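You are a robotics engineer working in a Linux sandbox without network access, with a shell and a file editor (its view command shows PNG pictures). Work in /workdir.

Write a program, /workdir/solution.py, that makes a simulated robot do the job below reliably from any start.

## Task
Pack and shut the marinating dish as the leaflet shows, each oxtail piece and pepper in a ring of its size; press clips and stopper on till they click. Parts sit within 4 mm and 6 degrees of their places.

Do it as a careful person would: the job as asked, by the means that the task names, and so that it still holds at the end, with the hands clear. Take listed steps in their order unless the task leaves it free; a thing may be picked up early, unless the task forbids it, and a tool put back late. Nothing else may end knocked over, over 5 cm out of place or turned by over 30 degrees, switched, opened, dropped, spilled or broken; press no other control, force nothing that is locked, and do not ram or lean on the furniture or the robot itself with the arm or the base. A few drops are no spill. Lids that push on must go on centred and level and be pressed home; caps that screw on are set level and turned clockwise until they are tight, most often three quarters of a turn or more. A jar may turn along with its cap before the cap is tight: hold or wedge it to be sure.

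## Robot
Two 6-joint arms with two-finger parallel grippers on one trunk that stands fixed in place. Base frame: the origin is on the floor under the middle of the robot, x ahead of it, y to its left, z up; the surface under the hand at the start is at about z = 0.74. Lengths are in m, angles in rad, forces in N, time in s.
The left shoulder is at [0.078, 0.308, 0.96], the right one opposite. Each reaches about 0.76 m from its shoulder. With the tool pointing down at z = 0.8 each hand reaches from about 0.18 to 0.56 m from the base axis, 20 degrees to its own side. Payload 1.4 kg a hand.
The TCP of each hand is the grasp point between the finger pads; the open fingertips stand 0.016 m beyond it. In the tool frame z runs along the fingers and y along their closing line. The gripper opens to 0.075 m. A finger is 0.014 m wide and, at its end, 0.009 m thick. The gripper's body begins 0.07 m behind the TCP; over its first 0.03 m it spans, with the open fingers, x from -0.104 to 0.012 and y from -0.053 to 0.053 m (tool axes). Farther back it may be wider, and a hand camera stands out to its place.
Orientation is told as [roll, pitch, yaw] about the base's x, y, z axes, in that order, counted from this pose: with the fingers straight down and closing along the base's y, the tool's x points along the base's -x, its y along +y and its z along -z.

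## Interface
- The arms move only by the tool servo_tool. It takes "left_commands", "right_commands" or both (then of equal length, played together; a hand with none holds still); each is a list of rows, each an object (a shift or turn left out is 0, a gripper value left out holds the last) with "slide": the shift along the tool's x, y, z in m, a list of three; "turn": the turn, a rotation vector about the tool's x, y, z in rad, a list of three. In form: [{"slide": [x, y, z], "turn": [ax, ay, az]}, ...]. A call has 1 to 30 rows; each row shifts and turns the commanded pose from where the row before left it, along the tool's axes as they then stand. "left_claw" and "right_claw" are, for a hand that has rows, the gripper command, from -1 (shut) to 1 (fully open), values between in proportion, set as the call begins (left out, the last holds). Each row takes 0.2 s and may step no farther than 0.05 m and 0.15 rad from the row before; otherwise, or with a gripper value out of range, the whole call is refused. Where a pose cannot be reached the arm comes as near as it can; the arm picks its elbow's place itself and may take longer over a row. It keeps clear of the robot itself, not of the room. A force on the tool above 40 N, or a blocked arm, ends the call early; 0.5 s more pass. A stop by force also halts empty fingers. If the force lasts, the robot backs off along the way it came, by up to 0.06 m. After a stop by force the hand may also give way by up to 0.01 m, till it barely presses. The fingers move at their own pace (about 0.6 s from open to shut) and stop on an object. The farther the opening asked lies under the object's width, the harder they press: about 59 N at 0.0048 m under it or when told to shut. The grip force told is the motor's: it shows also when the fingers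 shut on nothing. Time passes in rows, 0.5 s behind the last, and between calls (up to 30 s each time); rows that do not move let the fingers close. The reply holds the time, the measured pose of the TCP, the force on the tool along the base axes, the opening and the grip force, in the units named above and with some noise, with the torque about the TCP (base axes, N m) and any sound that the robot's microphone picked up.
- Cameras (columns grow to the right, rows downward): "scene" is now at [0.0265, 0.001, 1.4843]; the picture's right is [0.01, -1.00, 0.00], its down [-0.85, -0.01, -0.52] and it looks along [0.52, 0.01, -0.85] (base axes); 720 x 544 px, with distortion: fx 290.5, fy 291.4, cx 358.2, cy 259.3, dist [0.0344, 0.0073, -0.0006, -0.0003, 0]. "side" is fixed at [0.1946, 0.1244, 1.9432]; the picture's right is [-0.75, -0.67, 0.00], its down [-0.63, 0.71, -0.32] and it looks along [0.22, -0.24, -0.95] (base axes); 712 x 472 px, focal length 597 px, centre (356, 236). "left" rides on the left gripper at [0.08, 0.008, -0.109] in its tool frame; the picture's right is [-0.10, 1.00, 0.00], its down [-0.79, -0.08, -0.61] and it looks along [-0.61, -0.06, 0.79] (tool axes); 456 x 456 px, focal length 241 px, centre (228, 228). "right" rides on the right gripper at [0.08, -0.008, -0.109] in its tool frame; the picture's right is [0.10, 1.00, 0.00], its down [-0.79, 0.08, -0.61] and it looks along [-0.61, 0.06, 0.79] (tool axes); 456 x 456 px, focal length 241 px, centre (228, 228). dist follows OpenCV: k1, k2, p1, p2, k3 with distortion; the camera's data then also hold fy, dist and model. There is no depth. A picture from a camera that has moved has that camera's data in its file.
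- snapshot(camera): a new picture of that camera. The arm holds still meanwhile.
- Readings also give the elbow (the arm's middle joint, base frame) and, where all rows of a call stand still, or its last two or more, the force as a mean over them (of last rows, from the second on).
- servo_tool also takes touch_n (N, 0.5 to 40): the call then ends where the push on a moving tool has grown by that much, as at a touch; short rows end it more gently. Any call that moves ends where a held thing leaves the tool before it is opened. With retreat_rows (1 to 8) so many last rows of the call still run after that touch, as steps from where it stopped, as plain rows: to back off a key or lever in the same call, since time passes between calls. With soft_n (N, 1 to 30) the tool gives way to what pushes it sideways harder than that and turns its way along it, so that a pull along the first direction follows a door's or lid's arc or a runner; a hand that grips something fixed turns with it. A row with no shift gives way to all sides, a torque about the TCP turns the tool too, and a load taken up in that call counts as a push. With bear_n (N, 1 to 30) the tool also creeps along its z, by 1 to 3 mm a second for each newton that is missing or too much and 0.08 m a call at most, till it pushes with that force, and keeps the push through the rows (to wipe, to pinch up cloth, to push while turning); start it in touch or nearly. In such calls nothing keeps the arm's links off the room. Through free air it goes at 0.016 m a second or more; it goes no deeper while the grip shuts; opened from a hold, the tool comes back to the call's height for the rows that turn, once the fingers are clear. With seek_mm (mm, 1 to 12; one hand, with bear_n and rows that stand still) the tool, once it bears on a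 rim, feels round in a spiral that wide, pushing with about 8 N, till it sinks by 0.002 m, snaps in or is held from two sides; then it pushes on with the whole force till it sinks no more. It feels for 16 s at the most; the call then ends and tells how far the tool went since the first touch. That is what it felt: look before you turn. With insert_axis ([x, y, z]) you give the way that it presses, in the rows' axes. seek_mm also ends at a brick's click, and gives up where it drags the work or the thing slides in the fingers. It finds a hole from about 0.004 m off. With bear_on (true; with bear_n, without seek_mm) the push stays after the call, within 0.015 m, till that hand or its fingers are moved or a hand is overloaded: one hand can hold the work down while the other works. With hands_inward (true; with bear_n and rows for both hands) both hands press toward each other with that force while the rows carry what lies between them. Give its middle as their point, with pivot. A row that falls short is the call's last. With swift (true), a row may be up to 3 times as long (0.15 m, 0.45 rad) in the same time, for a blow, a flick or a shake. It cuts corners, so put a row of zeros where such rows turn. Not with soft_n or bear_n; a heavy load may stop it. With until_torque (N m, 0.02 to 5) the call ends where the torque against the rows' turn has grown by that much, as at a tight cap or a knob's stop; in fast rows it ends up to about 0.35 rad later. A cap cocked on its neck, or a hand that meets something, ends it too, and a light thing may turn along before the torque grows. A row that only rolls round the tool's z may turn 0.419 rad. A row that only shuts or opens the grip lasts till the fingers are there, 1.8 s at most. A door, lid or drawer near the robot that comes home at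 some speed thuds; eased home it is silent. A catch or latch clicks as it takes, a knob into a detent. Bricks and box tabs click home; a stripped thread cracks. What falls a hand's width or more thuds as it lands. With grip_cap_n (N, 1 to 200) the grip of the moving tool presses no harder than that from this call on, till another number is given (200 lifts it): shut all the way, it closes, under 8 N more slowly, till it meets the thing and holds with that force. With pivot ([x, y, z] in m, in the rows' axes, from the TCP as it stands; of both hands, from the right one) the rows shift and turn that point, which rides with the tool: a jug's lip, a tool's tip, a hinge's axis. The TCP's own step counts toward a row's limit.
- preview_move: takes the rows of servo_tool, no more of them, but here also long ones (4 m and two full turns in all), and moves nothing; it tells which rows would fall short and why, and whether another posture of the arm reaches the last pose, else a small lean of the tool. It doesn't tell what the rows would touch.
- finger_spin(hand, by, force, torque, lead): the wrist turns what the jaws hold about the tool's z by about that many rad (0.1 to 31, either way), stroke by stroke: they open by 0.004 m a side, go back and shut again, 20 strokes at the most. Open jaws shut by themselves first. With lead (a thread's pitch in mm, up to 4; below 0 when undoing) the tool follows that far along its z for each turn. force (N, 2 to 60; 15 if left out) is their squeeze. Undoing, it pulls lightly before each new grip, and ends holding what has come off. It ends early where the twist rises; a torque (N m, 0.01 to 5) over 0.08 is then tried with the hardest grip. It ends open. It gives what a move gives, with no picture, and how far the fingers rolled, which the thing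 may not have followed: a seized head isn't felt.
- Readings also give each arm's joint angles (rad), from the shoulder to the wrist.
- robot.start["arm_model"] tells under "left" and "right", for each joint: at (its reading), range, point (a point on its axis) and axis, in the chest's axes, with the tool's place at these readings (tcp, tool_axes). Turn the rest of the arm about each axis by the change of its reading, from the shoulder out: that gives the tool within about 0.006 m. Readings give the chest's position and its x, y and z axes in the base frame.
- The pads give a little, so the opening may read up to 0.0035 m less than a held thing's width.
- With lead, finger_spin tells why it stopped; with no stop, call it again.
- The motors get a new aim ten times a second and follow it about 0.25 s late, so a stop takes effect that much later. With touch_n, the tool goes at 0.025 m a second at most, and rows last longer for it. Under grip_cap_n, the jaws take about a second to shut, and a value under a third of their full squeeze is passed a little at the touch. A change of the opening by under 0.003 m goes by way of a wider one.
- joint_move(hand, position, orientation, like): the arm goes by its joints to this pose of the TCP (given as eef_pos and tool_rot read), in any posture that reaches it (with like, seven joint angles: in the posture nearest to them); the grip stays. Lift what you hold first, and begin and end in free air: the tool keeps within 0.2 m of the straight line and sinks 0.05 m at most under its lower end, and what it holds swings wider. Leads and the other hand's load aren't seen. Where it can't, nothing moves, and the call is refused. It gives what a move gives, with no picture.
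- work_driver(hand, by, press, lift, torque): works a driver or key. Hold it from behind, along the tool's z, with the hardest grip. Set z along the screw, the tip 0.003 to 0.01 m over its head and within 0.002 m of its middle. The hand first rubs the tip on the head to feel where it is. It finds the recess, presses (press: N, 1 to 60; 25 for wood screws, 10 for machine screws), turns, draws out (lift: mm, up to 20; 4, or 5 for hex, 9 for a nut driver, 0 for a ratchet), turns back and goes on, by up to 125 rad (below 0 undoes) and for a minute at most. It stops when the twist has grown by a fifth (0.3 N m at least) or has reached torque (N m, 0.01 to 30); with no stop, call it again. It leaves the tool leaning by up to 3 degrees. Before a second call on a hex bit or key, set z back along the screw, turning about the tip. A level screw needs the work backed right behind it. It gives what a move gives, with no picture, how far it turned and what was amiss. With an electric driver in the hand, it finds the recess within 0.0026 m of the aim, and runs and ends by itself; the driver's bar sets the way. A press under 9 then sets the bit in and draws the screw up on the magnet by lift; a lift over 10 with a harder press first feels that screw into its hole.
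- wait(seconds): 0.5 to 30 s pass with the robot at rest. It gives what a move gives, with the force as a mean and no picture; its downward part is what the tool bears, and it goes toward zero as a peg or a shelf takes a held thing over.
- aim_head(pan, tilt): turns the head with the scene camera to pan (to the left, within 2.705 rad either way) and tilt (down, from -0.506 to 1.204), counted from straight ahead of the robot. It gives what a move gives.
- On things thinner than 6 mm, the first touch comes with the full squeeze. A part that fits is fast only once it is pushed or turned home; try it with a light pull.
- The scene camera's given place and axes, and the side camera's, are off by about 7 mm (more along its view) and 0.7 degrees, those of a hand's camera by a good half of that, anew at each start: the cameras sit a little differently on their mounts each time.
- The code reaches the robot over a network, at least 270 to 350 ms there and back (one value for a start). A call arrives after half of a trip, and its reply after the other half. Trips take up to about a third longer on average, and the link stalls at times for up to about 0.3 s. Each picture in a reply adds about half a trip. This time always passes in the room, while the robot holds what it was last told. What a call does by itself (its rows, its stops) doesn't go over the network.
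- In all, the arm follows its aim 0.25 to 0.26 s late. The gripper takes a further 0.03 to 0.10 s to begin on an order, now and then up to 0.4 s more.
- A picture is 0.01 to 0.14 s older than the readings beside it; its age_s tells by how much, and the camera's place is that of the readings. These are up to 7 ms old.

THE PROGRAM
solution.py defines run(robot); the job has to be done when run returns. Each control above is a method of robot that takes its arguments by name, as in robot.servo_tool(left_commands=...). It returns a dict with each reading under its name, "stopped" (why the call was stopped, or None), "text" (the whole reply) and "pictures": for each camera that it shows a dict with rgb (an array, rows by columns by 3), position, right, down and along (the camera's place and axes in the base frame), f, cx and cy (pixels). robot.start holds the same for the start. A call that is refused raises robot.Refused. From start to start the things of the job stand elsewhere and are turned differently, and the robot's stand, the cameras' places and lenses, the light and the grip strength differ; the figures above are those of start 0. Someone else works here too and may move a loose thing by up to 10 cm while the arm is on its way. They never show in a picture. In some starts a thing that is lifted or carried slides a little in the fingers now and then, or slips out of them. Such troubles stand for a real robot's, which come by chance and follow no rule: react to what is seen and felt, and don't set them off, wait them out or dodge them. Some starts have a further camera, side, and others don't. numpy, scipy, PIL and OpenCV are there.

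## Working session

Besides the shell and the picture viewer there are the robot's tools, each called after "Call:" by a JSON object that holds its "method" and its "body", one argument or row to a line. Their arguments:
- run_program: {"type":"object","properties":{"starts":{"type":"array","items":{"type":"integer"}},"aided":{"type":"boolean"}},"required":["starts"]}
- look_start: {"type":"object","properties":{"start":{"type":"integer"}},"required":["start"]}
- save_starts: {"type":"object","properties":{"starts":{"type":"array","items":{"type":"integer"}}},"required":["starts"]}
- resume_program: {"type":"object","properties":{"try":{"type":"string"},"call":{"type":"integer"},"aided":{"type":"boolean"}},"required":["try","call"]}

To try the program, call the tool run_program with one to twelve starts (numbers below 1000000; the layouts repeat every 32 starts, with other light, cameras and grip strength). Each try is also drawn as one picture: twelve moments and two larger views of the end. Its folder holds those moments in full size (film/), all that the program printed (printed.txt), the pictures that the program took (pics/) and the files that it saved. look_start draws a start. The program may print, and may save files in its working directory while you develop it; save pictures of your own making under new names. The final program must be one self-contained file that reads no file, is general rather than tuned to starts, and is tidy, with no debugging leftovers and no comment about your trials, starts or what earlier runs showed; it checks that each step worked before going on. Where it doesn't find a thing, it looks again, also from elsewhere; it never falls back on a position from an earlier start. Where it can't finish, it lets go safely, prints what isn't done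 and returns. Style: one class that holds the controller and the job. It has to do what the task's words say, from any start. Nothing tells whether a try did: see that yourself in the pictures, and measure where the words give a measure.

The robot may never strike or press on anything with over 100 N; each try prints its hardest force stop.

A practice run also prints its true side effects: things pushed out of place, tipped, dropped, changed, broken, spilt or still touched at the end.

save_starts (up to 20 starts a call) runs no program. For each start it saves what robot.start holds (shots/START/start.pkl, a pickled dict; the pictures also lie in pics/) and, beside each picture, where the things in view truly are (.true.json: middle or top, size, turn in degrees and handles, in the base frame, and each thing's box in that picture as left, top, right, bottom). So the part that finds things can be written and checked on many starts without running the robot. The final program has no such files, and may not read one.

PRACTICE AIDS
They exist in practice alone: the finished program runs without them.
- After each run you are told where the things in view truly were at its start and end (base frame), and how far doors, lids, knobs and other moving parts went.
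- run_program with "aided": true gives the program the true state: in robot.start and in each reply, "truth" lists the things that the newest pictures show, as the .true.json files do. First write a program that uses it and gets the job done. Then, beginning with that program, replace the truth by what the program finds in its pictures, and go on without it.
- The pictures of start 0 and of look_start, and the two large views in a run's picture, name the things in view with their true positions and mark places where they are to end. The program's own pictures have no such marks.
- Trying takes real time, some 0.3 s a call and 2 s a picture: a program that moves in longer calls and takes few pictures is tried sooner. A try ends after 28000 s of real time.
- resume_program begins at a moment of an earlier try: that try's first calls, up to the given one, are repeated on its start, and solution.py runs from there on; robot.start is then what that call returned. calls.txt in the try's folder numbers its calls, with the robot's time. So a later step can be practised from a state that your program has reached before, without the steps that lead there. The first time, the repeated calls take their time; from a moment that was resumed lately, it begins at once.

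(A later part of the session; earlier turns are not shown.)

```bash
cd /workdir/dev; cat src/b_vision.py
```

```text
# ---------------------------------------------------------------- the parts (sizes in mm, origin under the middle)

def box(x, y, half_x, half_y, low, high):
    return np.array([(x + a * half_x, y + b * half_y, z) for a in (1, -1) for b in (1, -1) for z in (low, high)]) * MM


def lathe(*profile, x=0.0, y=0.0, stretch=1.0):
    """The corners of a round solid from (radius, height) pairs; stretch makes it longer along y."""
    t = np.arange(28) * 2 * math.pi / 28
    return np.vstack([np.c_[x + r * np.cos(t), y + stretch * r * np.sin(t), np.full(28, z)] for r, z in profile]) * MM


def crown(radii, heights, top, inset, corners=range(12)):
    """The corners of a flat, uneven solid from the radius and height of its rim at every 30 degrees."""
    t, r, z = np.array([np.arange(12) * 30 * DEG, radii, heights])[:, list(corners)]
    return np.vstack([np.c_[r * np.cos(t), r * np.sin(t), z],
                      np.c_[(r - inset) * np.cos(t), (r - inset) * np.sin(t), np.full(len(t), top)]]) * MM


def fourfold(x, y):
    return [(a * x, b * y) for a in (1, -1) for b in (1, -1)]


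@dataclass(eq=False)
class Grip:
    turns: tuple            # ways in which the hand may face, in 24ths of a turn from the part's x
    width: float
    height: float
    cost: float = 0.0
    spare: float = 8        # how much wider the jaws must be as they come down
    skew: float = 0.0       # a turn and a roll of the hand that the part follows as the jaws shut
    roll: float = 0.0
    beyond: float = 0.0     # how far past the part's middle the fingers are
    plain: "Grip" = None    # for a makeshift, the grip that it ends in

    def tool(self, facing, tilt, shut=False):
        """The tool's pose in the frame of the part."""
        askew = np.eye(4) if shut else turn(2, self.skew) @ turn(0, self.roll)
        return turn(2, facing) @ shift(self.beyond * MM, 0, self.height * MM) @ askew @ turn(1, -tilt) @ DOWN @ shift(z=-PINCH)


def with_makeshifts(grips, skews=(), rolls=(), offsets=()):
    """These grips, and askew ones that serve to bring a part out of a tight or far place."""
    return grips + tuple(
        replace(grip, cost=grip.cost + (abs(skew) + 1.3 * abs(roll) + 2 * beyond) / 4, skew=skew * DEG, roll=roll * DEG,
                spare=8 + 0.45 * abs(skew) + 0.15 * abs(roll), beyond=beyond, plain=grip)
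        for grip in grips for skew in (0, *skews) for roll in (0, *rolls) for beyond in (0, *offsets)
        if (skew or roll or beyond) and not (roll and beyond))


@dataclass(eq=False)
class Kind:
    name: str
    layers: list            # (colour, least step of that colour at an edge, convex solids that show it)
    bulk: list              # (x, y, half x, half y, low, high, corner radius) of the room it takes
    patch: tuple = None     # (colour, its height, its length, its width) as seen from above
    grips: tuple = ()
    turns: tuple = (0, 12)  # turns that leave it as well placed, in 24ths
    swing: float = 6 * DEG  # how far its heading may be off in the head's picture
    force: float = 200.0
    holes: np.ndarray = None


ANY = tuple(range(24))
ALONG = (23, 0, 1, 11, 12, 13)
FLOOR, RIM, PLATE, LID_UNDER, LID_TOP, KNOB_TOP = 6, 60, 7, 8, 12, 34
PEPPER_RINGS, SMALL_RINGS, LARGE_RINGS = [(36, 0), (-36, 0)], [(0, 44), (0, -44)], fourfold(76, 38)
TABS = fourfold(139.5, 38)

DISH = Kind(
    "dish",
    [("glass", 0.06, [np.vstack([lathe((7, 1.5), (7, RIM), x=x, y=y) for x, y in fourfold(118, 75)])]
      + [box(x, y, 15, 13.5, 54, RIM) for x, y in fourfold(138, 38)])],
    [(a * 124, 0, 3, 82, 0, RIM, 0) for a in (1, -1)] + [(0, a * 81, 125, 3, 0, RIM, 0) for a in (1, -1)]
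    + [(x, y, 14, 14, 0, RIM, 0) for x, y in TABS])
RACK = Kind(
    "rack",
    [("teal", 0.12, [box(0, 0, 117.5, 74.5, PLATE - 3, PLATE), box(0, 0, 12, 5, PLATE, 42)]
      + [lathe((radius, PLATE), (radius, PLATE + 8), x=x, y=y)
         for radius, rings in ((28, SMALL_RINGS), (34.5, LARGE_RINGS)) for x, y in rings])],
    [(0, 0, 117.5, 74.5, 0, PLATE + 8, 0), (0, 0, 12, 5, 0, 42, 0)], ("teal", PLATE, 237, 152),
    with_makeshifts((Grip((0, 12), 10, 31), Grip((6, 18), 24, 31, 0.3)), (-30, -15, 15, 30)) + (Grip((0, 12), 10, 37, 1.5),),
    holes=np.array([(x + r * math.cos(k * 60 * DEG), y + r * math.sin(k * 60 * DEG), PLATE - 0.2)
                    for x, y in SMALL_RINGS + LARGE_RINGS for k, r in enumerate([13] * 6 + [0])]
                   + [(x, y, PLATE - 0.2) for x, y in PEPPER_RINGS]) * MM)
RING_WALLS = ("shade", 0.12, [lathe((radius, PLATE - 0.5), (radius - 0.6, PLATE + 4.5), x=x, y=y) for radius, rings
                              in ((17.3, PEPPER_RINGS), (27.4, SMALL_RINGS), (33.7, LARGE_RINGS)) for x, y in rings])
LID = Kind(
    "lid",
    [("teal", 0.10, [lathe((20, LID_TOP), (20, KNOB_TOP))]
      + [box(x + a * 11, y, 1.5, 11.5, LID_TOP, LID_TOP + 3) for x, y in TABS for a in (1, -1)]),
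     ("teal", 0.04, [box(a * 117.5, 0, 2, 68, 1, LID_UNDER) for a in (1, -1)]
      + [box(0, a * 74.5, 111, 2, 1, LID_UNDER) for a in (1, -1)]),
     ("glass", 0.03, [box(0, 0, 125, 82, LID_UNDER, LID_TOP)]
      + [box(x, y, 15, 14, LID_UNDER, LID_TOP) for x, y in fourfold(138, 38)])],
    [(0, 0, 125, 82, 0, LID_TOP, 0), (0, 0, 20, 20, 0, KNOB_TOP, 20)] + [(x, y, 14, 14, 0, 15, 0) for x, y in TABS],
    ("teal", 23, 52, 40), (Grip(ANY, 40, 24),))
TRAY = Kind(
    "tray", [("glass", 0.08, [np.vstack([lathe((4, 0), (15, 12), (15, 14), x=x, y=y) for x, y in fourfold(104, 61)])])],
    [(a * 115, 0, 4, 76, 0, 17, 0) for a in (1, -1)] + [(0, a * 72, 119, 4, 0, 17, 0) for a in (1, -1)],
    ("white", 10, 238, 152))
PEPPER = Kind(
    "pepper", [("orange", 0.15, [lathe((8, 0), (12.5, 9), (15, 21), (12, 27), (6, 29))])],
    [(0, 0, 15.5, 15.5, 0, 32, 15.5)], ("orange", 16, 33, 28), (Grip(ANY, 31, 19),), ANY, 0.0, 20)
SMALL = Kind(
    "small oxtail",
    [("curry", 0.1, [crown((18.0, 19.2, 19.8, 14.9, 14.0, 15.1, 19.9, 18.5, 22.3, 17.9, 18.4, 20.4),
                           (29, 29.5, 33.5, 31.5, 28, 29.5, 29.5, 35, 31.5, 28.5, 32.5, 34.5), 35.4, 4.7)])],
    [(0, 0, 21.5, 19.5, 0, 35, 18)], ("curry", 32, 38, 34),
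    (Grip(ANY, 43, 25), Grip(ANY, 43, 25, 0.4, beyond=-3)), ANY, 15 * DEG, 25)
LARGE = Kind(
    "large oxtail",
    [("curry", 0.1, [crown((24.6, 25.3, 20.5, 21.6, 23.4, 24.0, 26.6, 26.3, 16.2, 17.4, 23.9, 25.4),
                           (32, 28.5, 29.5, 30, 32.5, 31, 31.5, 32, 33, 34, 32.5, 33.5), 33.3, 1.9, half)
                     for half in (range(9), (8, 9, 10, 11, 0, 2))])],
    [(0, 0, 28, 23.5, 0, 35, 23)], ("curry", 32, 52, 41),
    (Grip(ALONG, 48, 25), Grip(ANY, 55, 25, 0.7)), ANY, 15 * DEG, 25)
CLIP = Kind(
    "clip", [("blue", 0.2, [box(0, 0, 18.2, 7.1, 16.3, 22.8)] + [box(a * 16.8, 0, 1.4, 7.1, 0.8, 22.8) for a in (1, -1)])],
    [(0, 0, 18.5, 8, 0, 23, 0)], ("blue", 16, 41, 21),
    with_makeshifts((Grip((6, 18), 37, 17), Grip((0, 12), 16, 17, 0.5)), (-28, -14, 14, 28), (-12, 12), (7,)),
    swing=24 * DEG)
STOPPER = Kind(
    "stopper", [("red", 0.15, [lathe((11, 12.5), (11, 25)), lathe((5.5, 0), (5.5, 12.5))])],
    [(0, 0, 11, 11, 0, 25, 11)], ("red", 18, 26, 21), (Grip(ANY, 22, 22),), ANY, 0.0)
FLAT = (DISH, RACK, LID, TRAY)
OXTAIL = (SMALL, LARGE)
FOOD = (PEPPER,) + OXTAIL
CLICKING = (CLIP, STOPPER)

# The leaflet's steps in order: the part, the part that takes it, its seats on that, and how deep it sinks into them.
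STEPS = [(RACK, DISH, [shift(z=FLOOR * MM)], (RIM - FLOOR) * MM)]
STEPS += [(kind, RACK, [shift(x * MM, y * MM, PLATE * MM) for x, y in rings], (RIM - FLOOR - PLATE) * MM)
          for kind, rings in zip(FOOD, (PEPPER_RINGS, SMALL_RINGS, LARGE_RINGS))]
STEPS += [(LID, DISH, [shift(z=(RIM - LID_UNDER) * MM)], LID_UNDER * MM),
          (CLIP, LID, [upright(x * MM, y * MM, -6 * MM, 90 * DEG) for x, y in TABS], 16 * MM),
          (STOPPER, LID, [shift(z=21.5 * MM)], 12.5 * MM)]
COUNT = {DISH: 1, TRAY: 1, **{kind: len(seats) for kind, _, seats, _ in STEPS}}


# ---------------------------------------------------------------- pictures

CELL = 0.002
NEAREST = 0.03
CHART = np.dstack(np.meshgrid(np.arange(0.1, 1.0, CELL), np.arange(-0.9, 0.9, CELL), 0.0))


class View:
    """A picture without distortion, the pose of its camera, and the pixels that the hand hides."""

    def __init__(self, picture, camera):
        self.camera, self.focal = camera, picture["f"]
        self.rgb = picture["rgb"]
        self.centre = np.array([picture["cx"], picture["cy"]]) - 0.5
        if "dist" in picture:
            lens = np.array([[self.focal, 0, self.centre[0]], [0, picture["fy"], self.centre[1]], [0, 0, 1]])
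            ideal = lens.copy()
            ideal[1, 1] = self.focal
            self.rgb = cv2.undistort(self.rgb, lens, np.asarray(picture["dist"]), None, ideal)
        self.smooth = cv2.GaussianBlur(self.rgb.astype(np.float32), (0, 0), 0.6) + 6
        self.hues = np.moveaxis(3 * self.smooth / self.smooth.sum(-1, keepdims=True), -1, 0)
        self.hidden = np.ones(self.rgb.shape[:2], np.uint8)
        self.hidden[3:-3, 3:-3] = 0
        self.maps = {}

    def local(self, points):
        return (points - self.camera[:3, 3]) @ self.camera[:3, :3]

    def pixels(self, points):
        local = self.local(points)
        return local[..., :2] / np.maximum(local[..., 2:], 0.005) * self.focal + self.centre

    def on_level(self, pixels, height):
        pixels = np.asarray(pixels, float)
        rays = np.dstack([(np.atleast_2d(pixels)[None] - self.centre) / self.focal, [[1.0] * len(np.atleast_2d(pixels))]])
        rays = rays[0] @ self.camera[:3, :3].T
        points = self.camera[:3, 3] + rays * (height - self.camera[2, 3]) / np.minimum(rays[:, 2:], -0.02)
        return points.reshape(pixels.shape[:-1] + (3,))

    def hide(self, points):
        """Mark the pixels that the hull of these points covers."""
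        hull = cv2.convexHull(np.clip(self.pixels(points), -4000, 4000).astype(np.int32))
        cv2.fillConvexPoly(self.hidden, hull, 1)
        cv2.polylines(self.hidden, [hull], True, 1, 3)

    def shows(self, pixels):
        col, row = (np.clip(np.rint(pixels[..., k]), 0, self.hidden.shape[1 - k] - 1).astype(int) for k in (0, 1))
        return self.hidden[row, col] == 0

    def colour(self, name):
        """How much of that colour each pixel has, whatever its brightness."""
        if name not in self.maps:
            r, g, b = self.hues
            self.maps[name] = {"teal": (g + b) / 2 - r, "glass": np.minimum(b - r, 0.1), "blue": np.maximum(b - g, 0),
                               "red": r - 2 * g + b, "orange": np.maximum(r - 1.5 * g, 0), "curry": g - b,
                               "shade": -np.log(self.smooth[..., 1])}[name]
        return self.maps[name]

    def chart(self, name, height):
        """From above, the cells of CHART at that height which have that colour and no other."""
        r, g, b = self.hues
        wood = np.median(self.smooth[(r - b > 0.45) & (g > b)], 0)
        grey = np.minimum(0.55 - np.abs(r - b) / (3 * (wood[0] - wood[2]) / wood.sum()), 0.25 - np.abs(r - g))
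        tests = {"teal": (g - r - 0.3, b - r - 0.25, 0.2 + g - b), "blue": (b - g - 0.24,),
                 "red": (r - 2 * g + b - 0.65, 0.22 + b - g), "orange": (r - 1.5 * g - 0.28, g - b - 0.22),
                 "curry": (g - b - 0.46, r - g - 0.2, 0.45 + 1.5 * g - r), "grey": (grey,),
                 "white": (grey, self.smooth[..., 2] / wood[2] - 1.5), "wood": (-grey, 0.62 + b - g, g - b - 0.1, 0.75 + g - r, r - g)}
        pixels = self.pixels(CHART + (0, 0, height))
        return ((sample(np.minimum.reduce(tests[name]), pixels) > 0) & self.shows(pixels)).astype(np.uint8)

    def holes(self):
        """The middles of the small spots that are not teal and have teal all round."""
        if "holes" not in self.maps:
            teal = self.smooth[..., 1:].mean(-1) - self.smooth[..., 0]
            around = cv2.morphologyEx(teal, cv2.MORPH_CLOSE, cv2.getStructuringElement(cv2.MORPH_ELLIPSE, (19, 19)))
            depth = (around - teal) / np.maximum(around, 15) * (around > 15)
            _, labels, stats, _ = cv2.connectedComponentsWithStats((depth > 0.38).astype(np.uint8))
            spots = []
            for label, (x, y, w, h, area) in enumerate(stats):
                inside = min(x, y) > 0 and x + w < depth.shape[1] and y + h < depth.shape[0]
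                if label and 4 <= area <= 260 and max(w, h) <= 20 and area >= 0.5 * w * h and inside:
                    window = np.s_[y - 1:y + h + 1, x - 1:x + w + 1]
                    near = cv2.dilate((labels[window] == label).astype(np.uint8), np.ones((3, 3)))
                    m = cv2.moments(np.clip((depth[window] - 0.15) / 0.45, 0, 1) * near)
                    if depth[window].max() > 0.6:
                        spots.append((x - 1 + m["m10"] / m["m00"], y - 1 + m["m01"] / m["m00"]))
            self.maps["holes"] = np.array(spots).reshape(-1, 2)
        return self.maps["holes"]


def sample(image, pixels):
    flat = pixels.reshape(-1, pixels.shape[-2], 2).astype(np.float32)
    return cv2.remap(image, flat, None, cv2.INTER_LINEAR, borderMode=cv2.BORDER_REPLICATE).reshape(pixels.shape[:-1])


def patches(kind, view, foot):
    """Where patches lie that could be this part, standing at that height: (how unlike, size, pose), best first."""
    colour, height, length, width = kind.patch
    cells = view.chart(colour, foot + height * MM)
    disc = cv2.getStructuringElement(cv2.MORPH_ELLIPSE, (9, 9) if colour in ("teal", "white") else (3, 3))
    cells = cv2.morphologyEx(cells, cv2.MORPH_CLOSE, np.ones((3, 3)))
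    cv2.drawContours(cells, cv2.findContours(cells, cv2.RETR_EXTERNAL, cv2.CHAIN_APPROX_SIMPLE)[0], -1, 1, cv2.FILLED)
    found = []
    for contour in cv2.findContours(cv2.morphologyEx(cells, cv2.MORPH_OPEN, disc), cv2.RETR_EXTERNAL, cv2.CHAIN_APPROX_SIMPLE)[0]:
        m = cv2.moments(cv2.convexHull(contour))
        if m["m00"] > 4:
            spread, axes = np.linalg.eigh(np.array([[m["mu20"], m["mu11"]], [m["mu11"], m["mu02"]]]) / m["m00"])
            sides = np.sqrt(spread[::-1]) * (3.5 if length > 100 else 4) * CELL + CELL
            unlike = np.linalg.norm(np.log(sides / (length * MM, width * MM)))
            x, y = CHART[0, 0, :2] + np.array([m["m10"], m["m01"]]) / m["m00"] * CELL
            found.append((unlike, math.sqrt(sides.prod()), upright(x, y, foot, math.atan2(axes[1, 1], axes[0, 1]))))
    return sorted(found, key=lambda entry: entry[0])


def leaflet_feet(view):
    """The middles of the lower edges of the leaflets: long edges with the table before them and paper behind."""
    grey = view.chart("grey", TABLE).astype(np.float32)

    def band(near, far):
        return cv2.blur(np.roll(grey, -round((near + far) / 2 / CELL), 1), (round((far - near) / CELL), round(0.42 / CELL)))

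    score = np.minimum(band(0.002, 0.014) - band(-0.014, -0.002), 1.4 * band(0.18, 0.24)) * (CHART[..., 0] > 0.45)
    feet = []
    while score.max() > 0.55:
        foot = CHART[np.unravel_index(score.argmax(), score.shape)] + (0, 0, TABLE)
        score[np.abs(CHART[..., 1] - foot[1]) < 0.4] = 0
        feet.append(foot)
    return feet


def outline(solids, pose, view, spacing=2.5):
    """Points on the outline of these solids: in the part's frame, as pixels, and the way out of the outline."""
    found, hulls = [], []
    for solid in solids:
        depth = view.local(apply(pose, solid))[:, 2]
        if depth.max() <= NEAREST:
            continue
        if depth.min() <= NEAREST:          # cut off what lies behind the camera
            a, b = (k.ravel() for k in np.meshgrid(np.flatnonzero(depth > NEAREST), np.flatnonzero(depth <= NEAREST)))
            cut = solid[a] + (solid[b] - solid[a]) * ((depth[a] - NEAREST) / (depth[a] - depth[b]))[:, None]
            solid = np.vstack([solid[depth > NEAREST], cut])
            depth = view.local(apply(pose, solid))[:, 2]
        corners = view.pixels(apply(pose, solid))
        a = cv2.convexHull(corners.astype(np.float32), returnPoints=False)[:, 0]
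        b = np.roll(a, -1)
        along = corners[b] - corners[a]
        length = np.linalg.norm(along, axis=1) + 1e-9
        normal = np.c_[along[:, 1], -along[:, 0]] / length[:, None]
        ends = np.r_[0, np.cumsum(length)]
        at = np.arange(spacing / 2, ends[-1], spacing)
        edge = np.searchsorted(ends, at) - 1
        t = ((at - ends[edge]) / length[edge])[:, None]
        w = t * depth[a[edge], None] / (t * depth[a[edge], None] + (1 - t) * depth[b[edge], None])
        found.append(np.c_[solid[a[edge]] * (1 - w) + solid[b[edge]] * w, corners[a[edge]] + along[edge] * t,
                           normal[edge], np.full(len(at), len(hulls))])
        hulls.append((normal, (corners[a] * normal).sum(1)))
    found = np.vstack(found + [np.zeros((0, 8))])
    found = found[(np.abs(found[:, 3:5] - view.centre) < 1.5 * view.centre).all(1)]
    for index, (normal, offset) in enumerate(hulls):
        outside = ((found[:, 3:5] + 1.5 * found[:, 5:7]) @ normal.T - offset).max(1) > 0
        found = found[outside | (found[:, 7] == index)]
    return found[:, :3], found[:, 3:5], found[:, 5:7]


def edges(image, pixels, normals, reach):
    """Along each normal, where the colour falls off most steeply, and by how much."""
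    t = np.arange(-reach - 1, reach + 1.01, 0.5)
    profile = sample(image, pixels[:, None] + normals[:, None] * t[:, None])
    fall, t, rows = profile[:, :-4] - profile[:, 4:], t[2:-2], np.arange(len(pixels))
    peak = (fall[:, 1:-1] >= fall[:, :-2]) & (fall[:, 1:-1] > fall[:, 2:])
    best = 1 + (peak * fall[:, 1:-1] * np.exp(-0.5 * (t[1:-1] / reach) ** 2)).argmax(1)
    before, top, after = fall[rows, best - 1], fall[rows, best], fall[rows, best + 1]
    fine = np.clip(0.5 * (before - after) / np.minimum(before - 2 * top + after, -1e-6), -1, 1)
    return t[best] + 0.5 * fine, top * peak[rows, best - 1]


def search(kind, view, guess, span, yaws, pitch):
    """The shift (up to span, in steps of pitch) and turn of the guess whose outline the picture bears out best."""
    ticks = np.arange(-round(span / pitch), round(span / pitch) + 1) * pitch
    shifts = np.array([(x, y, 0.0) for x in ticks for y in ticks])
    blur = max(1.0, 0.5 * pitch * view.focal / np.linalg.norm(guess[:3, 3] - view.camera[:3, 3]))
    total, seen = np.zeros((2, len(yaws), len(shifts)))
    for colour, least, solids in kind.layers:
        image = cv2.GaussianBlur(view.colour(colour), (0, 0), 0.7 * blur)
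        for k, yaw in enumerate(yaws):
            pose = guess @ turn(2, yaw)
            points, pixels, normals = outline(solids, pose, view)
            every = len(points) // 110 + 1
            points, normals = apply(pose, points[::every]), normals[::every] * 1.3 * blur
            for first in range(0, len(shifts) if len(points) > 1 else 0, 4000):
                part = np.s_[first:first + 4000]
                pixels = view.pixels(points + shifts[part, None])
                length = np.minimum(np.linalg.norm(np.gradient(pixels, axis=1), axis=-1), 4 * every) * view.shows(pixels)
                fall = sample(image, pixels - normals) - sample(image, pixels + normals)
                total[k, part] += (np.tanh(fall / (2.5 * least)) * length).sum(1)
                seen[k, part] += length.sum(1)
    if kind.holes is not None and len(view.holes()):
        spots = np.ones(view.hidden.shape, np.uint8)
        spots[tuple(np.rint(view.holes()).astype(int).T[::-1])] = 0
        spots = np.exp(-0.5 * (cv2.distanceTransform(spots, cv2.DIST_L2, 3) / blur) ** 2)
        for k, yaw in enumerate(yaws):
            total[k] += 10 * sample(spots, view.pixels(apply(guess @ turn(2, yaw), kind.holes) + shifts[:, None])).sum(1)
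    score = total / (0.6 * seen + 0.4 * seen.max() + 1)
    k, best = np.unravel_index(score.argmax(), score.shape)
    return shift(*shifts[best]) @ guess @ turn(2, yaws[k])


@dataclass
class Sight:
    pose: np.ndarray
    weight: np.ndarray      # what the picture alone tells of the pose: the inverse of its covariance
    support: float          # the share of the outline in view that has an edge on it
    seen: float             # the share of the outline that is in view
    holes: int
    contrast: float         # how well the colour falls off across the outline, from -1 to 1

    def is_clear(self, kind, spread):
        blur = np.sqrt(np.diag(np.linalg.inv(self.weight + np.diag(np.power(spread, -2.0))))[:2]).max()
        least_seen, most_blur = (0.08, 0.003) if kind in FLAT else (0.5, 0.002)
        return (self.support > 0.45 or self.holes > 9) and self.seen > least_seen and blur < most_blur


def fit(kind, view, guess, spread, reaches=(8, 5, 3, 2), start=None):
    """Fit the pose to the picture; spread is how far the guess may be off, along and about its axes."""
    prior = np.zeros((7, 7))
    prior[:6, :6] = np.diag(np.asarray(spread) ** -2.0) if np.ndim(spread) == 1 else np.linalg.inv(spread)
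    prior[6, 6] = 0.5 ** -2                 # the seventh unknown: how many pixels blur adds to every outline
    pose, fat = guess if start is None else start, 0.0
    for reach in reaches:
        marks, in_view, in_all, contrast = [np.zeros((0, 8))], 0, 1, 0.0
        for colour, least, solids in kind.layers:
            points, pixels, normals = outline(solids, pose, view)
            shown = view.shows(pixels) & view.shows(pixels + 2 * normals) & view.shows(pixels - 2 * normals)
            in_view, in_all = in_view + shown.sum(), in_all + len(shown)
            if shown.any():
                points, pixels, normals = points[shown], pixels[shown], normals[shown]
                offset, fall = edges(view.colour(colour), pixels, normals, reach)
                inside, outside = sample(view.colour(colour), np.array([pixels - 1.5 * normals, pixels + 1.5 * normals]))
                contrast += np.tanh((inside - outside) / (2.5 * least)).sum()
                pixels = pixels + normals * offset[:, None]
                marks.append(np.c_[points, pixels, normals, np.ones(len(points))][(fall > least) & view.shows(pixels)])
        if kind.holes is not None and reach <= 5 and len(view.holes()):
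            gaps = np.linalg.norm(view.holes()[:, None] - view.pixels(apply(pose, kind.holes)), axis=2)
            close = gaps.min(1) < min(reach, 3.5)
            for axis in np.eye(2) * 4:
                marks.append(np.c_[kind.holes[gaps.argmin(1)], view.holes(), np.tile([*axis, 0], (len(gaps), 1))][close])
        points, pixels, normals, is_edge = np.split(np.vstack(marks), [3, 5, 7], axis=1)
        for _ in range(4):
            local = view.local(apply(pose, points))
            miss = ((view.pixels(apply(pose, points)) - pixels) * normals).sum(1) + fat * is_edge[:, 0]
            pull = np.c_[normals, -(normals * local[:, :2]).sum(1) / local[:, 2]] * view.focal / local[:, 2:]
            pull = pull @ view.camera[:3, :3].T @ pose[:3, :3]
            slope = np.c_[pull, np.cross(points, pull), is_edge]
            trust = 0.5 / (1 + (miss / np.linalg.norm(normals, axis=1) / (0.35 * reach)) ** 2)
            weight = slope.T @ (slope * trust[:, None])
            change = -np.linalg.solve(weight + prior, slope.T @ (trust * miss) + prior @ np.r_[between(guess, pose), fat])
            pose, fat = pose @ step(change), fat + change[6]
    weight = weight[:6, :6] - np.outer(weight[:6, 6], weight[6, :6]) / (weight[6, 6] + prior[6, 6])
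    good = np.abs(miss) < 0.75 * reach * np.linalg.norm(normals, axis=1)
    on_edge = is_edge[:, 0] > 0
    return Sight(pose, weight, (good & on_edge).sum() / max(in_view, 12), in_view / in_all, (good & ~on_edge).sum() // 2,
                 contrast / max(in_view, 12))


def fingertips(pictures):
    """The pixels of the two open fingertips, from pictures with different backgrounds."""
    stack = np.stack([cv2.GaussianBlur(rgb[150:270].astype(np.float32), (0, 0), 0.7) for rgb in pictures])
    vivid = cv2.resize(np.median(2 * stack.max(-1) - stack.min(-1), 0), None, fx=4, fy=4, interpolation=cv2.INTER_CUBIC)
    tips = []
    for left in (100, 234):
        half = vivid[:, 4 * left:4 * (left + 122)]
        dark, bright = np.percentile(half[320:], 15), np.median(half[80:240])
        labels = cv2.connectedComponents((half < 0.55 * dark + 0.45 * bright).astype(np.uint8))[1]
        rows, cols = np.nonzero(labels == 1 + np.bincount(labels[400:].ravel(), minlength=2)[1:].argmax())
        if not len(rows):
            return None
        tips.append((left + (cols[rows < rows.min() + 14].mean() - 1.5) / 4, 150 + (rows.min() - 2) / 4))
    return np.array(tips)
```

```bash
cd /workdir/dev; cat src/d_survey.py
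```

```text
    # ------------------------------------------------------------ knowing where things are

    def all(self, *kinds):
        return [thing for thing in self.things if thing.kind in kinds]

    def loose(self, *kinds):
        return [thing for thing in self.all(*kinds) if not thing.seat]

    def one(self, kind):
        if not self.all(kind):
            raise Setback("the " + kind.name + " is not to be seen")
        return self.all(kind)[0]

    def stand(self, thing, pose):
        """Note a thing's new pose; what is seated on it goes along."""
        for other in self.things:
            if other.seat and other.seat.host is thing:
                self.stand(other, pose @ np.linalg.solve(thing.pose, other.pose))
        thing.pose = upright(*pose[:3, 3], heading(pose))

    def update(self, thing, pose):
        """Note a thing's new place on its level; what it is seated on goes along too."""
        pose = upright(*pose[:2, 3], thing.pose[2, 3], heading(pose))
        if thing.seat:
            self.update(thing.seat.host, pose @ np.linalg.solve(thing.pose, thing.seat.host.pose))
        else:
            self.stand(thing, pose)

    def grounds(self, kind):
        """What a thing of this kind may stand on, highest first: (pose, half length, half width)."""
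        out = [(lid.pose @ shift(z=LID_TOP * MM), 0.125, 0.082) for lid in self.all(LID) if kind not in (LID, RACK, TRAY)]
        for dish in self.all(DISH):
            if kind in (LID, RACK):
                out.append((dish.pose @ shift(z=(RIM - 4) * MM), 0.125, 0.082))
            elif kind is not TRAY:
                out.append((dish.pose @ shift(z=(FLOOR + PLATE) * MM), 0.121, 0.078))
        return out + [(tray.pose @ shift(z=0.004), 0.115, 0.072) for tray in self.all(TRAY) if kind is not TRAY]

    def spot(self, view, kinds):
        """The things of these kinds that the picture shows, best first; those that are known stay as they are."""
        kind, height = kinds[-1], kinds[-1].patch[1] * MM
        dish = self.all(DISH)
        found = []
        for unlike, size, pose in patches(kind, view, TABLE):
            if kinds == OXTAIL:
                unlike = min(unlike, max(0.3, unlike - 0.35))
            pixel = view.pixels(pose[:3, 3] + (0, 0, height))
            if unlike > 0.6 or not -0.8 < pose[1, 3] < 0.58:
                continue
            same = [thing for thing in self.all(*kinds)
                    if np.linalg.norm((view.on_level(pixel, thing.pose[2, 3] + height) - thing.pose[:3, 3])[:2]) < 0.024]
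            for ground, half_x, half_y in self.grounds(kind):
                point = view.on_level(pixel, ground[2, 3] + height) - (0, 0, height)
                if (np.abs(apply(np.linalg.inv(ground), point)[:2]) < (half_x, half_y)).all():
                    pose = upright(*point, heading(pose))
                    if kind is RACK and self.in_dish(pose) and abs(math.sin(heading(pose) - heading(ground))) < 0.15:
                        pose = dish[0].pose @ shift(z=FLOOR * MM)
                    break
            far = max(0.0, apart(pose, dish[0].pose) - 0.45) if dish else 0.0
            found.append((0.0, same[0]) if same else (unlike + 3 * far, Thing(kind, pose, size)))
        return [thing for _, thing in sorted(found, key=lambda entry: entry[0]) if not thing.seat]

    def restock(self, view, kinds, everywhere=True):
        """Bring the list of loose things of these kinds up to date; the head's picture shows nearly all of the table."""
        wanted = sum(COUNT[kind] for kind in kinds) - len(self.all(*kinds)) + len(self.loose(*kinds))
        if wanted:
            old, seen = self.loose(*kinds), self.spot(view, kinds)
            kept = list(dict.fromkeys(seen + old if everywhere else old + seen))[:wanted]
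            self.things = [thing for thing in self.things if thing not in old] + kept
            for thing in kept:
                if thing not in old and thing.kind in (LID, TRAY):
                    turns = np.arange(0, 180, 3) if thing.kind is LID else np.arange(-9, 10, 3)
                    guess = search(thing.kind, view, thing.pose, 0.009, turns * DEG, 0.003)
                    thing.pose = fit(thing.kind, view, guess, [0.01, 0.01, 1e-4, 1e-4, 1e-4, 0.1], (3, 2)).pose
            self.rank_oxtail()

    def rank_oxtail(self):
        """Of the pieces whose size no hand has seen from close by, the smallest are taken for the small ones."""
        small = COUNT[SMALL] - sum(not thing.size for thing in self.all(SMALL))
        for rank, thing in enumerate(sorted((t for t in self.all(*OXTAIL) if t.size), key=lambda t: t.size)):
            thing.kind = SMALL if rank < small else LARGE

    def find_dish(self, view):
        clear = view.hidden.copy()
        for thing in self.loose(LID, TRAY):
            if thing.pose[2, 3] < TABLE + 0.03:
                view.hide(apply(thing.pose, thing.hull()))
        known = self.all(DISH)
        if known:
            guess = search(DISH, view, known[0].pose, 0.16, np.arange(-40, 41, 5) * DEG, 0.008)
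        else:
            guess = search(DISH, view, upright(0.42, -0.1, TABLE), 0.32, np.arange(0, 180, 7.5) * DEG, 0.012)
        guess = search(DISH, view, guess, 0.012, np.arange(-6, 7, 2) * DEG, 0.002)
        sight = fit(DISH, view, guess, [0.01, 0.01, 1e-4, 1e-4, 1e-4, 0.1], (3, 2))
        view.hidden = clear
        if sight.support < 0.5:
            return
        if not known:
            self.things.append(Thing(DISH, sight.pose))
        elif apart(sight.pose, known[0].pose) > 0.014 or abs(wrap(heading(sight.pose) - heading(known[0].pose))) > 4 * DEG:
            self.update(known[0], sight.pose)

    def hide_leaflets(self, view):
        for block in self.leaflets:
            face = apply(block.pose, [(-0.05, y, z) for y in (-0.215, 0.215) for z in (-0.15, 0.15)])
            if view.local(face)[:, 2].min() > 0.02:
                view.hide(face)

    def survey(self):
        """Park both arms and see with the head's camera where everything is."""
        for hand in SIDE:
            self.park(hand)
        picture = self.call("snapshot", camera="scene")["pictures"]["scene"]
        view = View(picture, camera_of(picture))
        self.leaflets = self.leaflets or [Block(shift(*foot) @ turn(1, 31 * DEG) @ shift(0.05, 0, 0.15), np.array([0.05, 0.21, 0.15]))
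                                          for foot in leaflet_feet(view)]
        self.hide_leaflets(view)
        first = not self.all(DISH)
        if not first:
            self.find_dish(view)
        for kind in (TRAY, RACK, LID):
            self.restock(view, (kind,))
        if first:
            self.find_dish(view)
        for kinds in ((PEPPER,), OXTAIL, (CLIP,), (STOPPER,)):
            self.restock(view, kinds)
        if self.things:
            span = np.vstack([apply(thing.pose, thing.hull()) for thing in self.things])[:, 1]
            self.flanks = [Block(shift(0.6, y, TABLE), np.array([0.42, 0.3, 0.11]))
                           for y in (max(span.max(), 0.3) + 0.42, min(span.min(), -0.5) - 0.42)]
        return view

    def scan(self, kinds):
        """Go over the table with the hands' cameras till all things of these kinds are found."""
        def missing():
            return len(self.all(*kinds)) < sum(COUNT[kind] for kind in kinds)

        if missing():
            self.survey()
        for x, y in ((x, y) for x in (0.19, 0.4, 0.6) for y in (-0.28, -0.08, -0.48, 0.12, 0.32)):
            hand = "right" if y < 0 else "left"
            if missing() and self.arms[hand].calibrated:
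                self.park(OTHER[hand])
                try:
                    view = self.go_and_look(hand, box(x / MM, y / MM, 60, 110, TABLE / MM, TABLE / MM))
                except Setback:
                    continue
                self.hide_leaflets(view)
                self.restock(view, kinds, everywhere=False)

    def in_dish(self, pose):
        return any((np.abs(between(dish.pose, pose)[:2]) < (0.125, 0.082)).all() for dish in self.all(DISH))

    def covered(self):
        return any(self.in_dish(lid.pose) or any(arm.holds is lid for arm in self.arms.values()) for lid in self.all(LID))

    def seen_by_food(self, thing):
        return thing.kind is DISH and self.covered() and any(food.seat for food in self.all(*FOOD))

    def guise(self, thing, alone=False):
        """How the thing looks now: behind glass the rack is known by its rings, and parts that are joined are seen as one."""
        parts = [(thing, thing.kind.layers)]
        for rack in self.all(RACK):
            if rack.seat and thing.kind in (RACK, DISH) and not alone:
                parts = [(rack, [RING_WALLS]), (self.one(DISH), DISH.layers)]
            elif thing is rack and self.in_dish(rack.pose) and rack.pose[2, 3] < TABLE + 0.04:
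                parts = [(rack, [RING_WALLS])]
        if self.seen_by_food(thing):
            parts = [(thing, DISH.layers)] + [(food, [(colour, 0.2 * least, solids) for colour, least, solids in food.kind.layers])
                                              for food in self.all(*FOOD) if food.seat]
        if thing.kind is LID and thing.seat:
            parts += [(part, part.kind.layers) for part in self.all(DISH) + self.all(CLIP) if part.seat or part.kind is DISH]
        layers, holes = {}, None
        for part, shown in parts:
            place = np.linalg.solve(thing.pose, part.pose)
            for colour, least, solids in shown:
                layers.setdefault((colour, least if colour != "glass" else 0.05), []).extend(apply(place, s) for s in solids)
            holes = holes if part.kind.holes is None else apply(place, part.kind.holes)
        return replace(thing.kind, layers=[(*key, solids) for key, solids in layers.items()], holes=holes)

    def unobstructed(self, view, thing):
        """The picture without the pixels where other things are in front of this one."""
        view = copy.copy(view)
        view.hidden = view.hidden.copy()
        for arm in self.arms.values():
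            if arm.holds not in (None, thing) and arm.holds.kind is not LID:
                view.hide(apply(view.tool @ arm.in_hand, arm.holds.hull()))
        for food in self.all(*FOOD) if thing.kind in (RACK, DISH) and not self.seen_by_food(thing) else ():
            if food.seat:
                view.hide(apply(food.pose, food.hull()))
        return view

    def locate(self, view, thing, span=0.024, free=False):
        """The thing's pose in a hand's picture, or None if it is not within about that span of where it should be."""
        kind, looks, view = thing.kind, self.guise(thing), self.unobstructed(view, thing)
        if kind in FLAT:
            spread = [0.01, 0.01, 0.012, 0.1, 0.1, 0.1] if free else [0.01, 0.01, 0.002, 0.01, 0.01, span * 4]
        else:
            spread = [0.01, 0.01, 0.001, 0.005, 0.005, 0.3 if kind.swing else 1e-4]
        yaws = np.linspace(-1, 1, 7 if kind.swing else 1) * kind.swing * (min(span / 0.024, 1) if kind in FLAT else 1)
        guesses = [search(looks, view, thing.pose, span, YAWS if kind in OXTAIL else yaws, min(0.003, span / 3))]
        if kind in OXTAIL:
            guesses = [search(looks, view, guesses[0] @ turn(2, yaw), 0.008, yaws[1::2], 0.002) for yaw in YAWS[::2]]
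        reaches = (3, 2, 2) if span < 0.005 else (6, 5, 3, 2, 2) if kind in FLAT else (5, 3, 2)
        sights = [fit(looks, view, guess, spread, reaches) for guess in guesses]
        sight = max(sights, key=lambda s: s.contrast + 0.02 * (not thing.size) * math.cos(heading(s.pose) - heading(thing.pose)))
        if kind in (RACK, DISH) and self.one(RACK).seat and not self.covered():     # the rack has some play in the dish
            looks, level = self.guise(thing, alone=True), upright(*sight.pose[:2, 3], thing.pose[2, 3], heading(sight.pose))
            start = search(looks, view, level, 0.006, np.arange(-1, 2) * DEG, 0.0015)
            alone = fit(looks, view, level, [0.01, 0.01, 0.0015, 0.005, 0.005, 0.05], (4, 3, 2, 2), start)
            sight = alone if alone.is_clear(kind, spread) else sight
        return sight.pose if sight.is_clear(kind, spread) else None

    def look_closely(self, view, thing, span=0.024):
        """Bring a loose thing's pose up to date from a hand's picture, and tell the size of oxtail by its curry."""
        for _, size, pose in patches(LARGE, view, thing.pose[2, 3]) if thing.size and thing.kind in OXTAIL else ():
            whole = view.shows(view.pixels(apply(pose, lathe((size / 2 / MM + 5, 32))))).all()
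            if thing.size and whole and size > 0.025 and apart(pose, thing.pose) < 0.028:
                thing.kind, thing.pose, thing.size = LARGE if size > 0.041 else SMALL, pose, 0.0
                self.rank_oxtail()
        pose = self.locate(view, thing, span)
        if pose is not None:
            self.update(thing, pose)
        return pose
```

```bash
cd /workdir/runs/030_start73; grep -n "PLAN clip" notes.txt | head -3; awk '/PLAN clip/{c++} c>=1 && c<=2' notes.txt | cut -c1-170 | head -75
```

```text
410:458 1188s PLAN clip [577.6 -130.2 740.0] right seat [364.3 73.6 786.0] cost 4.3 w37 face 270 tilt 16 spin 0   cpu 1.8
434:479 1228s PLAN clip [521.4 -57.3 740.0] right seat [415.8 -211.2 786.0] cost 4.7 w37 face 270 tilt 8 spin 180   cpu 0.8
456:499 1267s PLAN clip [532.1 -188.3 740.0] right seat [340.3 -207.2 786.0] cost 3.0 w37 face 270 tilt 0 spin 0   cpu 0.5
458 1188s PLAN clip [577.6 -130.2 740.0] right seat [364.3 73.6 786.0] cost 4.3 w37 face 270 tilt 16 spin 0   cpu 1.8
460 1194s    locate clip  sup 0.90 c0.67 seen 0.99 h0 moved [-5.1 2.4 -0.3 -0.0 0.0 -2.5] err[16.2 -3.2 -0.3 0.5]
460 1194s    locate clip  sup 0.93 c0.58 seen 0.61 h0 moved [-6.4 0.0 0.5 0.0 0.0 -5.3] err[15.1 -4.3 0.5 1.0]
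460 1194s    locate stopper  sup 1.00 c0.96 seen 0.98 h0 moved [-2.0 4.8 -0.2 -0.0 0.0 -0.0] err[15.6 -3.5 -0.2 -49.5]
461 1197s   lower [36.0] at [-1.1 0.5 35.8] F[-7.8 -2.6 0.4] M[0.2 -0.1] lag[0.3 -1.7 -2.2]
463 1201s   lower [13.0 0.0] at [-0.2 0.5 0.3] F[-0.8 -0.9 0.1] M[-0.1 0.0] lag[1.6 -2.7 -3.7]
464 1203s  take True gap 36.0
467 1209s    hold sup 0.50 c0.26 seen 0.56 h0 gap 36.0 moved [-0.3 0.2 -0.6 0.0 0.0 -0.0] err[14.7 -0.6 -0.1 -0.5]
467 1209s    locate lid  sup 0.80 c0.83 seen 0.64 h0 moved [-0.3 2.1 -0.3 -0.1 -0.1 0.2] err[14.3 -0.5 -1.3 0.1]
467 1209s   aim: tool off [-9.8 -1.9 -45.4 -0.4 0.4 0.6] world [1.7 -3.2 46.3] TRUE[-1.5 4.7 45.0 -0.0] tilt 1 EST[-1.7 3.3 46.1]
469 1214s   lower [31.0 22.0] at [0.3 2.1 26.0] F[-1.1 -1.6 0.5] M[-0.1 0.1] lag[2.4 -0.7 -4.9]
470 1214s    hold sup 0.55 c0.31 seen 0.56 h0 gap 36.0 moved [0.2 0.0 0.1 0.0 0.0 0.0] err[14.5 -0.6 -1.0 0.1]
470 1214s    locate lid  sup 0.82 c0.82 seen 0.60 h0 moved [-0.4 0.4 -0.5 -0.4 0.1 -0.3] err[13.9 -0.8 -1.5 -0.2]
470 1214s   aim: tool off [-9.7 0.4 -25.3 0.1 -0.5 -0.4] world [-0.2 2.4 27.0] TRUE[-0.1 -1.2 26.0 0.0] tilt 1 EST[0.3 -2.6 26.0]
471 1216s   lower [19.0] at [-0.6 0.4 18.1] F[-1.2 -1.0 1.0] M[0.1 0.1] lag[2.6 -0.9 -3.9]
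472 1218s   lower [8.0] at [-1.0 0.0 8.5] F[-0.7 -0.7 0.7] M[0.0 0.2] lag[3.3 -0.8 -4.5]
473 1218s    hold sup 0.49 c0.29 seen 0.56 h0 gap 36.0 moved [-0.2 0.0 -0.3 -0.0 0.0 0.0] err[14.7 -1.2 -0.7 -0.2]
473 1218s    locate lid  sup 0.89 c0.81 seen 0.56 h0 moved [-0.3 0.9 -2.0 -0.6 -0.7 -0.4] err[13.0 -1.1 -3.0 -0.6]
473 1218s   aim: tool off [-2.1 0.9 -7.6 -0.2 0.1 -0.4] world [-0.9 0.0 7.8] TRUE[0.8 0.9 7.0 0.0] tilt 1 EST[0.8 0.0 7.2]
474 1221s   lower [-3.0] at [-0.9 -0.1 1.3] F[-0.5 0.4 3.4] M[-0.5 0.4] lag[4.1 -0.7 -8.8]
475 1222s   !! snap 
475 1222s   lead [359.5 70.4 813.0] F[-0.5 -0.8 5.9] M[1.6 0.3] lag[-3.0 -10.5 -18.8]
476 1224s   push (2, 0) at [-2.3 -0.4 0.5] [-0.6 0.1 -0.0] F[-1.3 -1.4 1.6] M[1.5 -0.1] lag[-1.4 -7.0 -13.3]
479 1228s  CONFIRM clip True TRUE[0.8 0.9 7.0 0.0] tilt 1 EST[-0.0 -0.0 0.0]
479 1228s PLAN clip [521.4 -57.3 740.0] right seat [415.8 -211.2 786.0] cost 4.7 w37 face 270 tilt 8 spin 180   cpu 0.8
481 1232s    locate clip  sup 0.85 c0.62 seen 0.99 h0 moved [-3.2 2.2 -0.2 -0.0 -0.0 -0.8] err[15.3 -2.1 -0.2 0.4]
481 1232s    locate dish  sup 0.57 c0.61 seen 0.53 h0 moved [-1.0 -2.7 0.5 0.1 0.2 0.3] err[15.2 -2.6 0.5 0.2]
482 1235s   lower [36.0] at [-0.8 1.1 33.9] F[-0.3 0.0 0.3] M[0.0 0.2] lag[1.7 -2.5 -2.7]
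484 1240s   lower [13.0 0.0] at [-0.9 0.1 1.1] F[-1.2 0.1 -0.6] M[-0.1 0.0] lag[1.7 -1.1 -4.9]
485 1241s  take True gap 36.1
488 1249s    hold sup 0.89 c0.52 seen 0.54 h0 gap 36.1 moved [0.0 -0.0 0.0 0.0 0.0 0.0] err[13.0 -3.4 -0.6 -0.7]
488 1249s    locate lid  sup 0.66 c0.77 seen 0.68 h0 moved [-1.3 2.8 -0.9 -0.2 0.3 0.4] err[13.7 -3.3 -1.9 0.1]
488 1249s   aim: tool off [-4.1 1.4 -46.6 0.4 0.0 -0.2] world [1.5 2.4 46.7] TRUE[3.6 3.1 46.0 1.0] tilt 1 EST[1.2 2.4 46.6]
490 1254s   lower [31.0 22.0] at [-0.0 -0.7 22.9] F[0.0 -0.6 0.4] M[-0.1 0.0] lag[0.9 -0.6 -2.7]
491 1254s    hold sup 0.95 c0.59 seen 0.55 h0 gap 36.1 moved [0.0 0.1 -0.1 0.0 0.0 0.0] err[12.9 -3.5 -0.7 -0.1]
491 1254s    locate lid  sup 0.63 c0.75 seen 0.61 h0 moved [0.0 0.3 -1.6 -0.2 0.2 0.0] err[13.5 -3.3 -2.6 0.1]
491 1254s   aim: tool off [-3.9 0.3 -23.4 -0.4 0.1 0.2] world [0.2 -0.6 23.7] TRUE[2.8 0.0 22.0 0.0] tilt 1 EST[0.5 -0.6 22.7]
492 1257s   lower [8.0] at [-2.5 -0.9 7.4] F[0.1 -0.1 0.4] M[-0.4 0.3] lag[3.2 0.8 -2.1]
493 1257s    hold sup 0.81 c0.48 seen 0.54 h0 gap 36.1 moved [-0.0 -0.4 0.4 0.0 -0.0 0.0] err[12.4 -3.2 -0.3 -0.0]
493 1257s    locate lid  sup 0.53 c0.63 seen 0.55 h0 moved [0.6 0.7 -0.9 -0.2 0.3 -0.1] err[12.8 -2.6 -1.9 0.1]
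493 1257s   aim: tool off [-2.9 -1.5 -6.5 0.7 -0.2 -0.1] world [-1.7 -1.9 6.9] TRUE[-0.1 -1.2 6.0 0.0] tilt 1 EST[-1.8 -2.1 6.8]
494 1259s   lower [-3.0] at [-0.6 -0.3 1.5] F[0.0 -1.3 3.5] M[-0.4 0.7] lag[3.7 1.2 -6.6]
495 1261s   !! snap 
495 1261s   lead [414.6 -212.8 813.3] F[-1.1 -0.2 5.1] M[0.3 -3.3] lag[-6.3 -2.6 -10.7]
496 1262s   push (2, 0) at [-1.8 -1.6 0.4] [0.6 -0.6 -0.2] F[-2.2 -0.6 2.4] M[0.3 -3.9] lag[-3.7 -2.2 -8.0]
499 1267s  CONFIRM clip True TRUE[-0.1 -1.2 6.0 0.0] tilt 1 EST[0.0 0.0 0.0]
```

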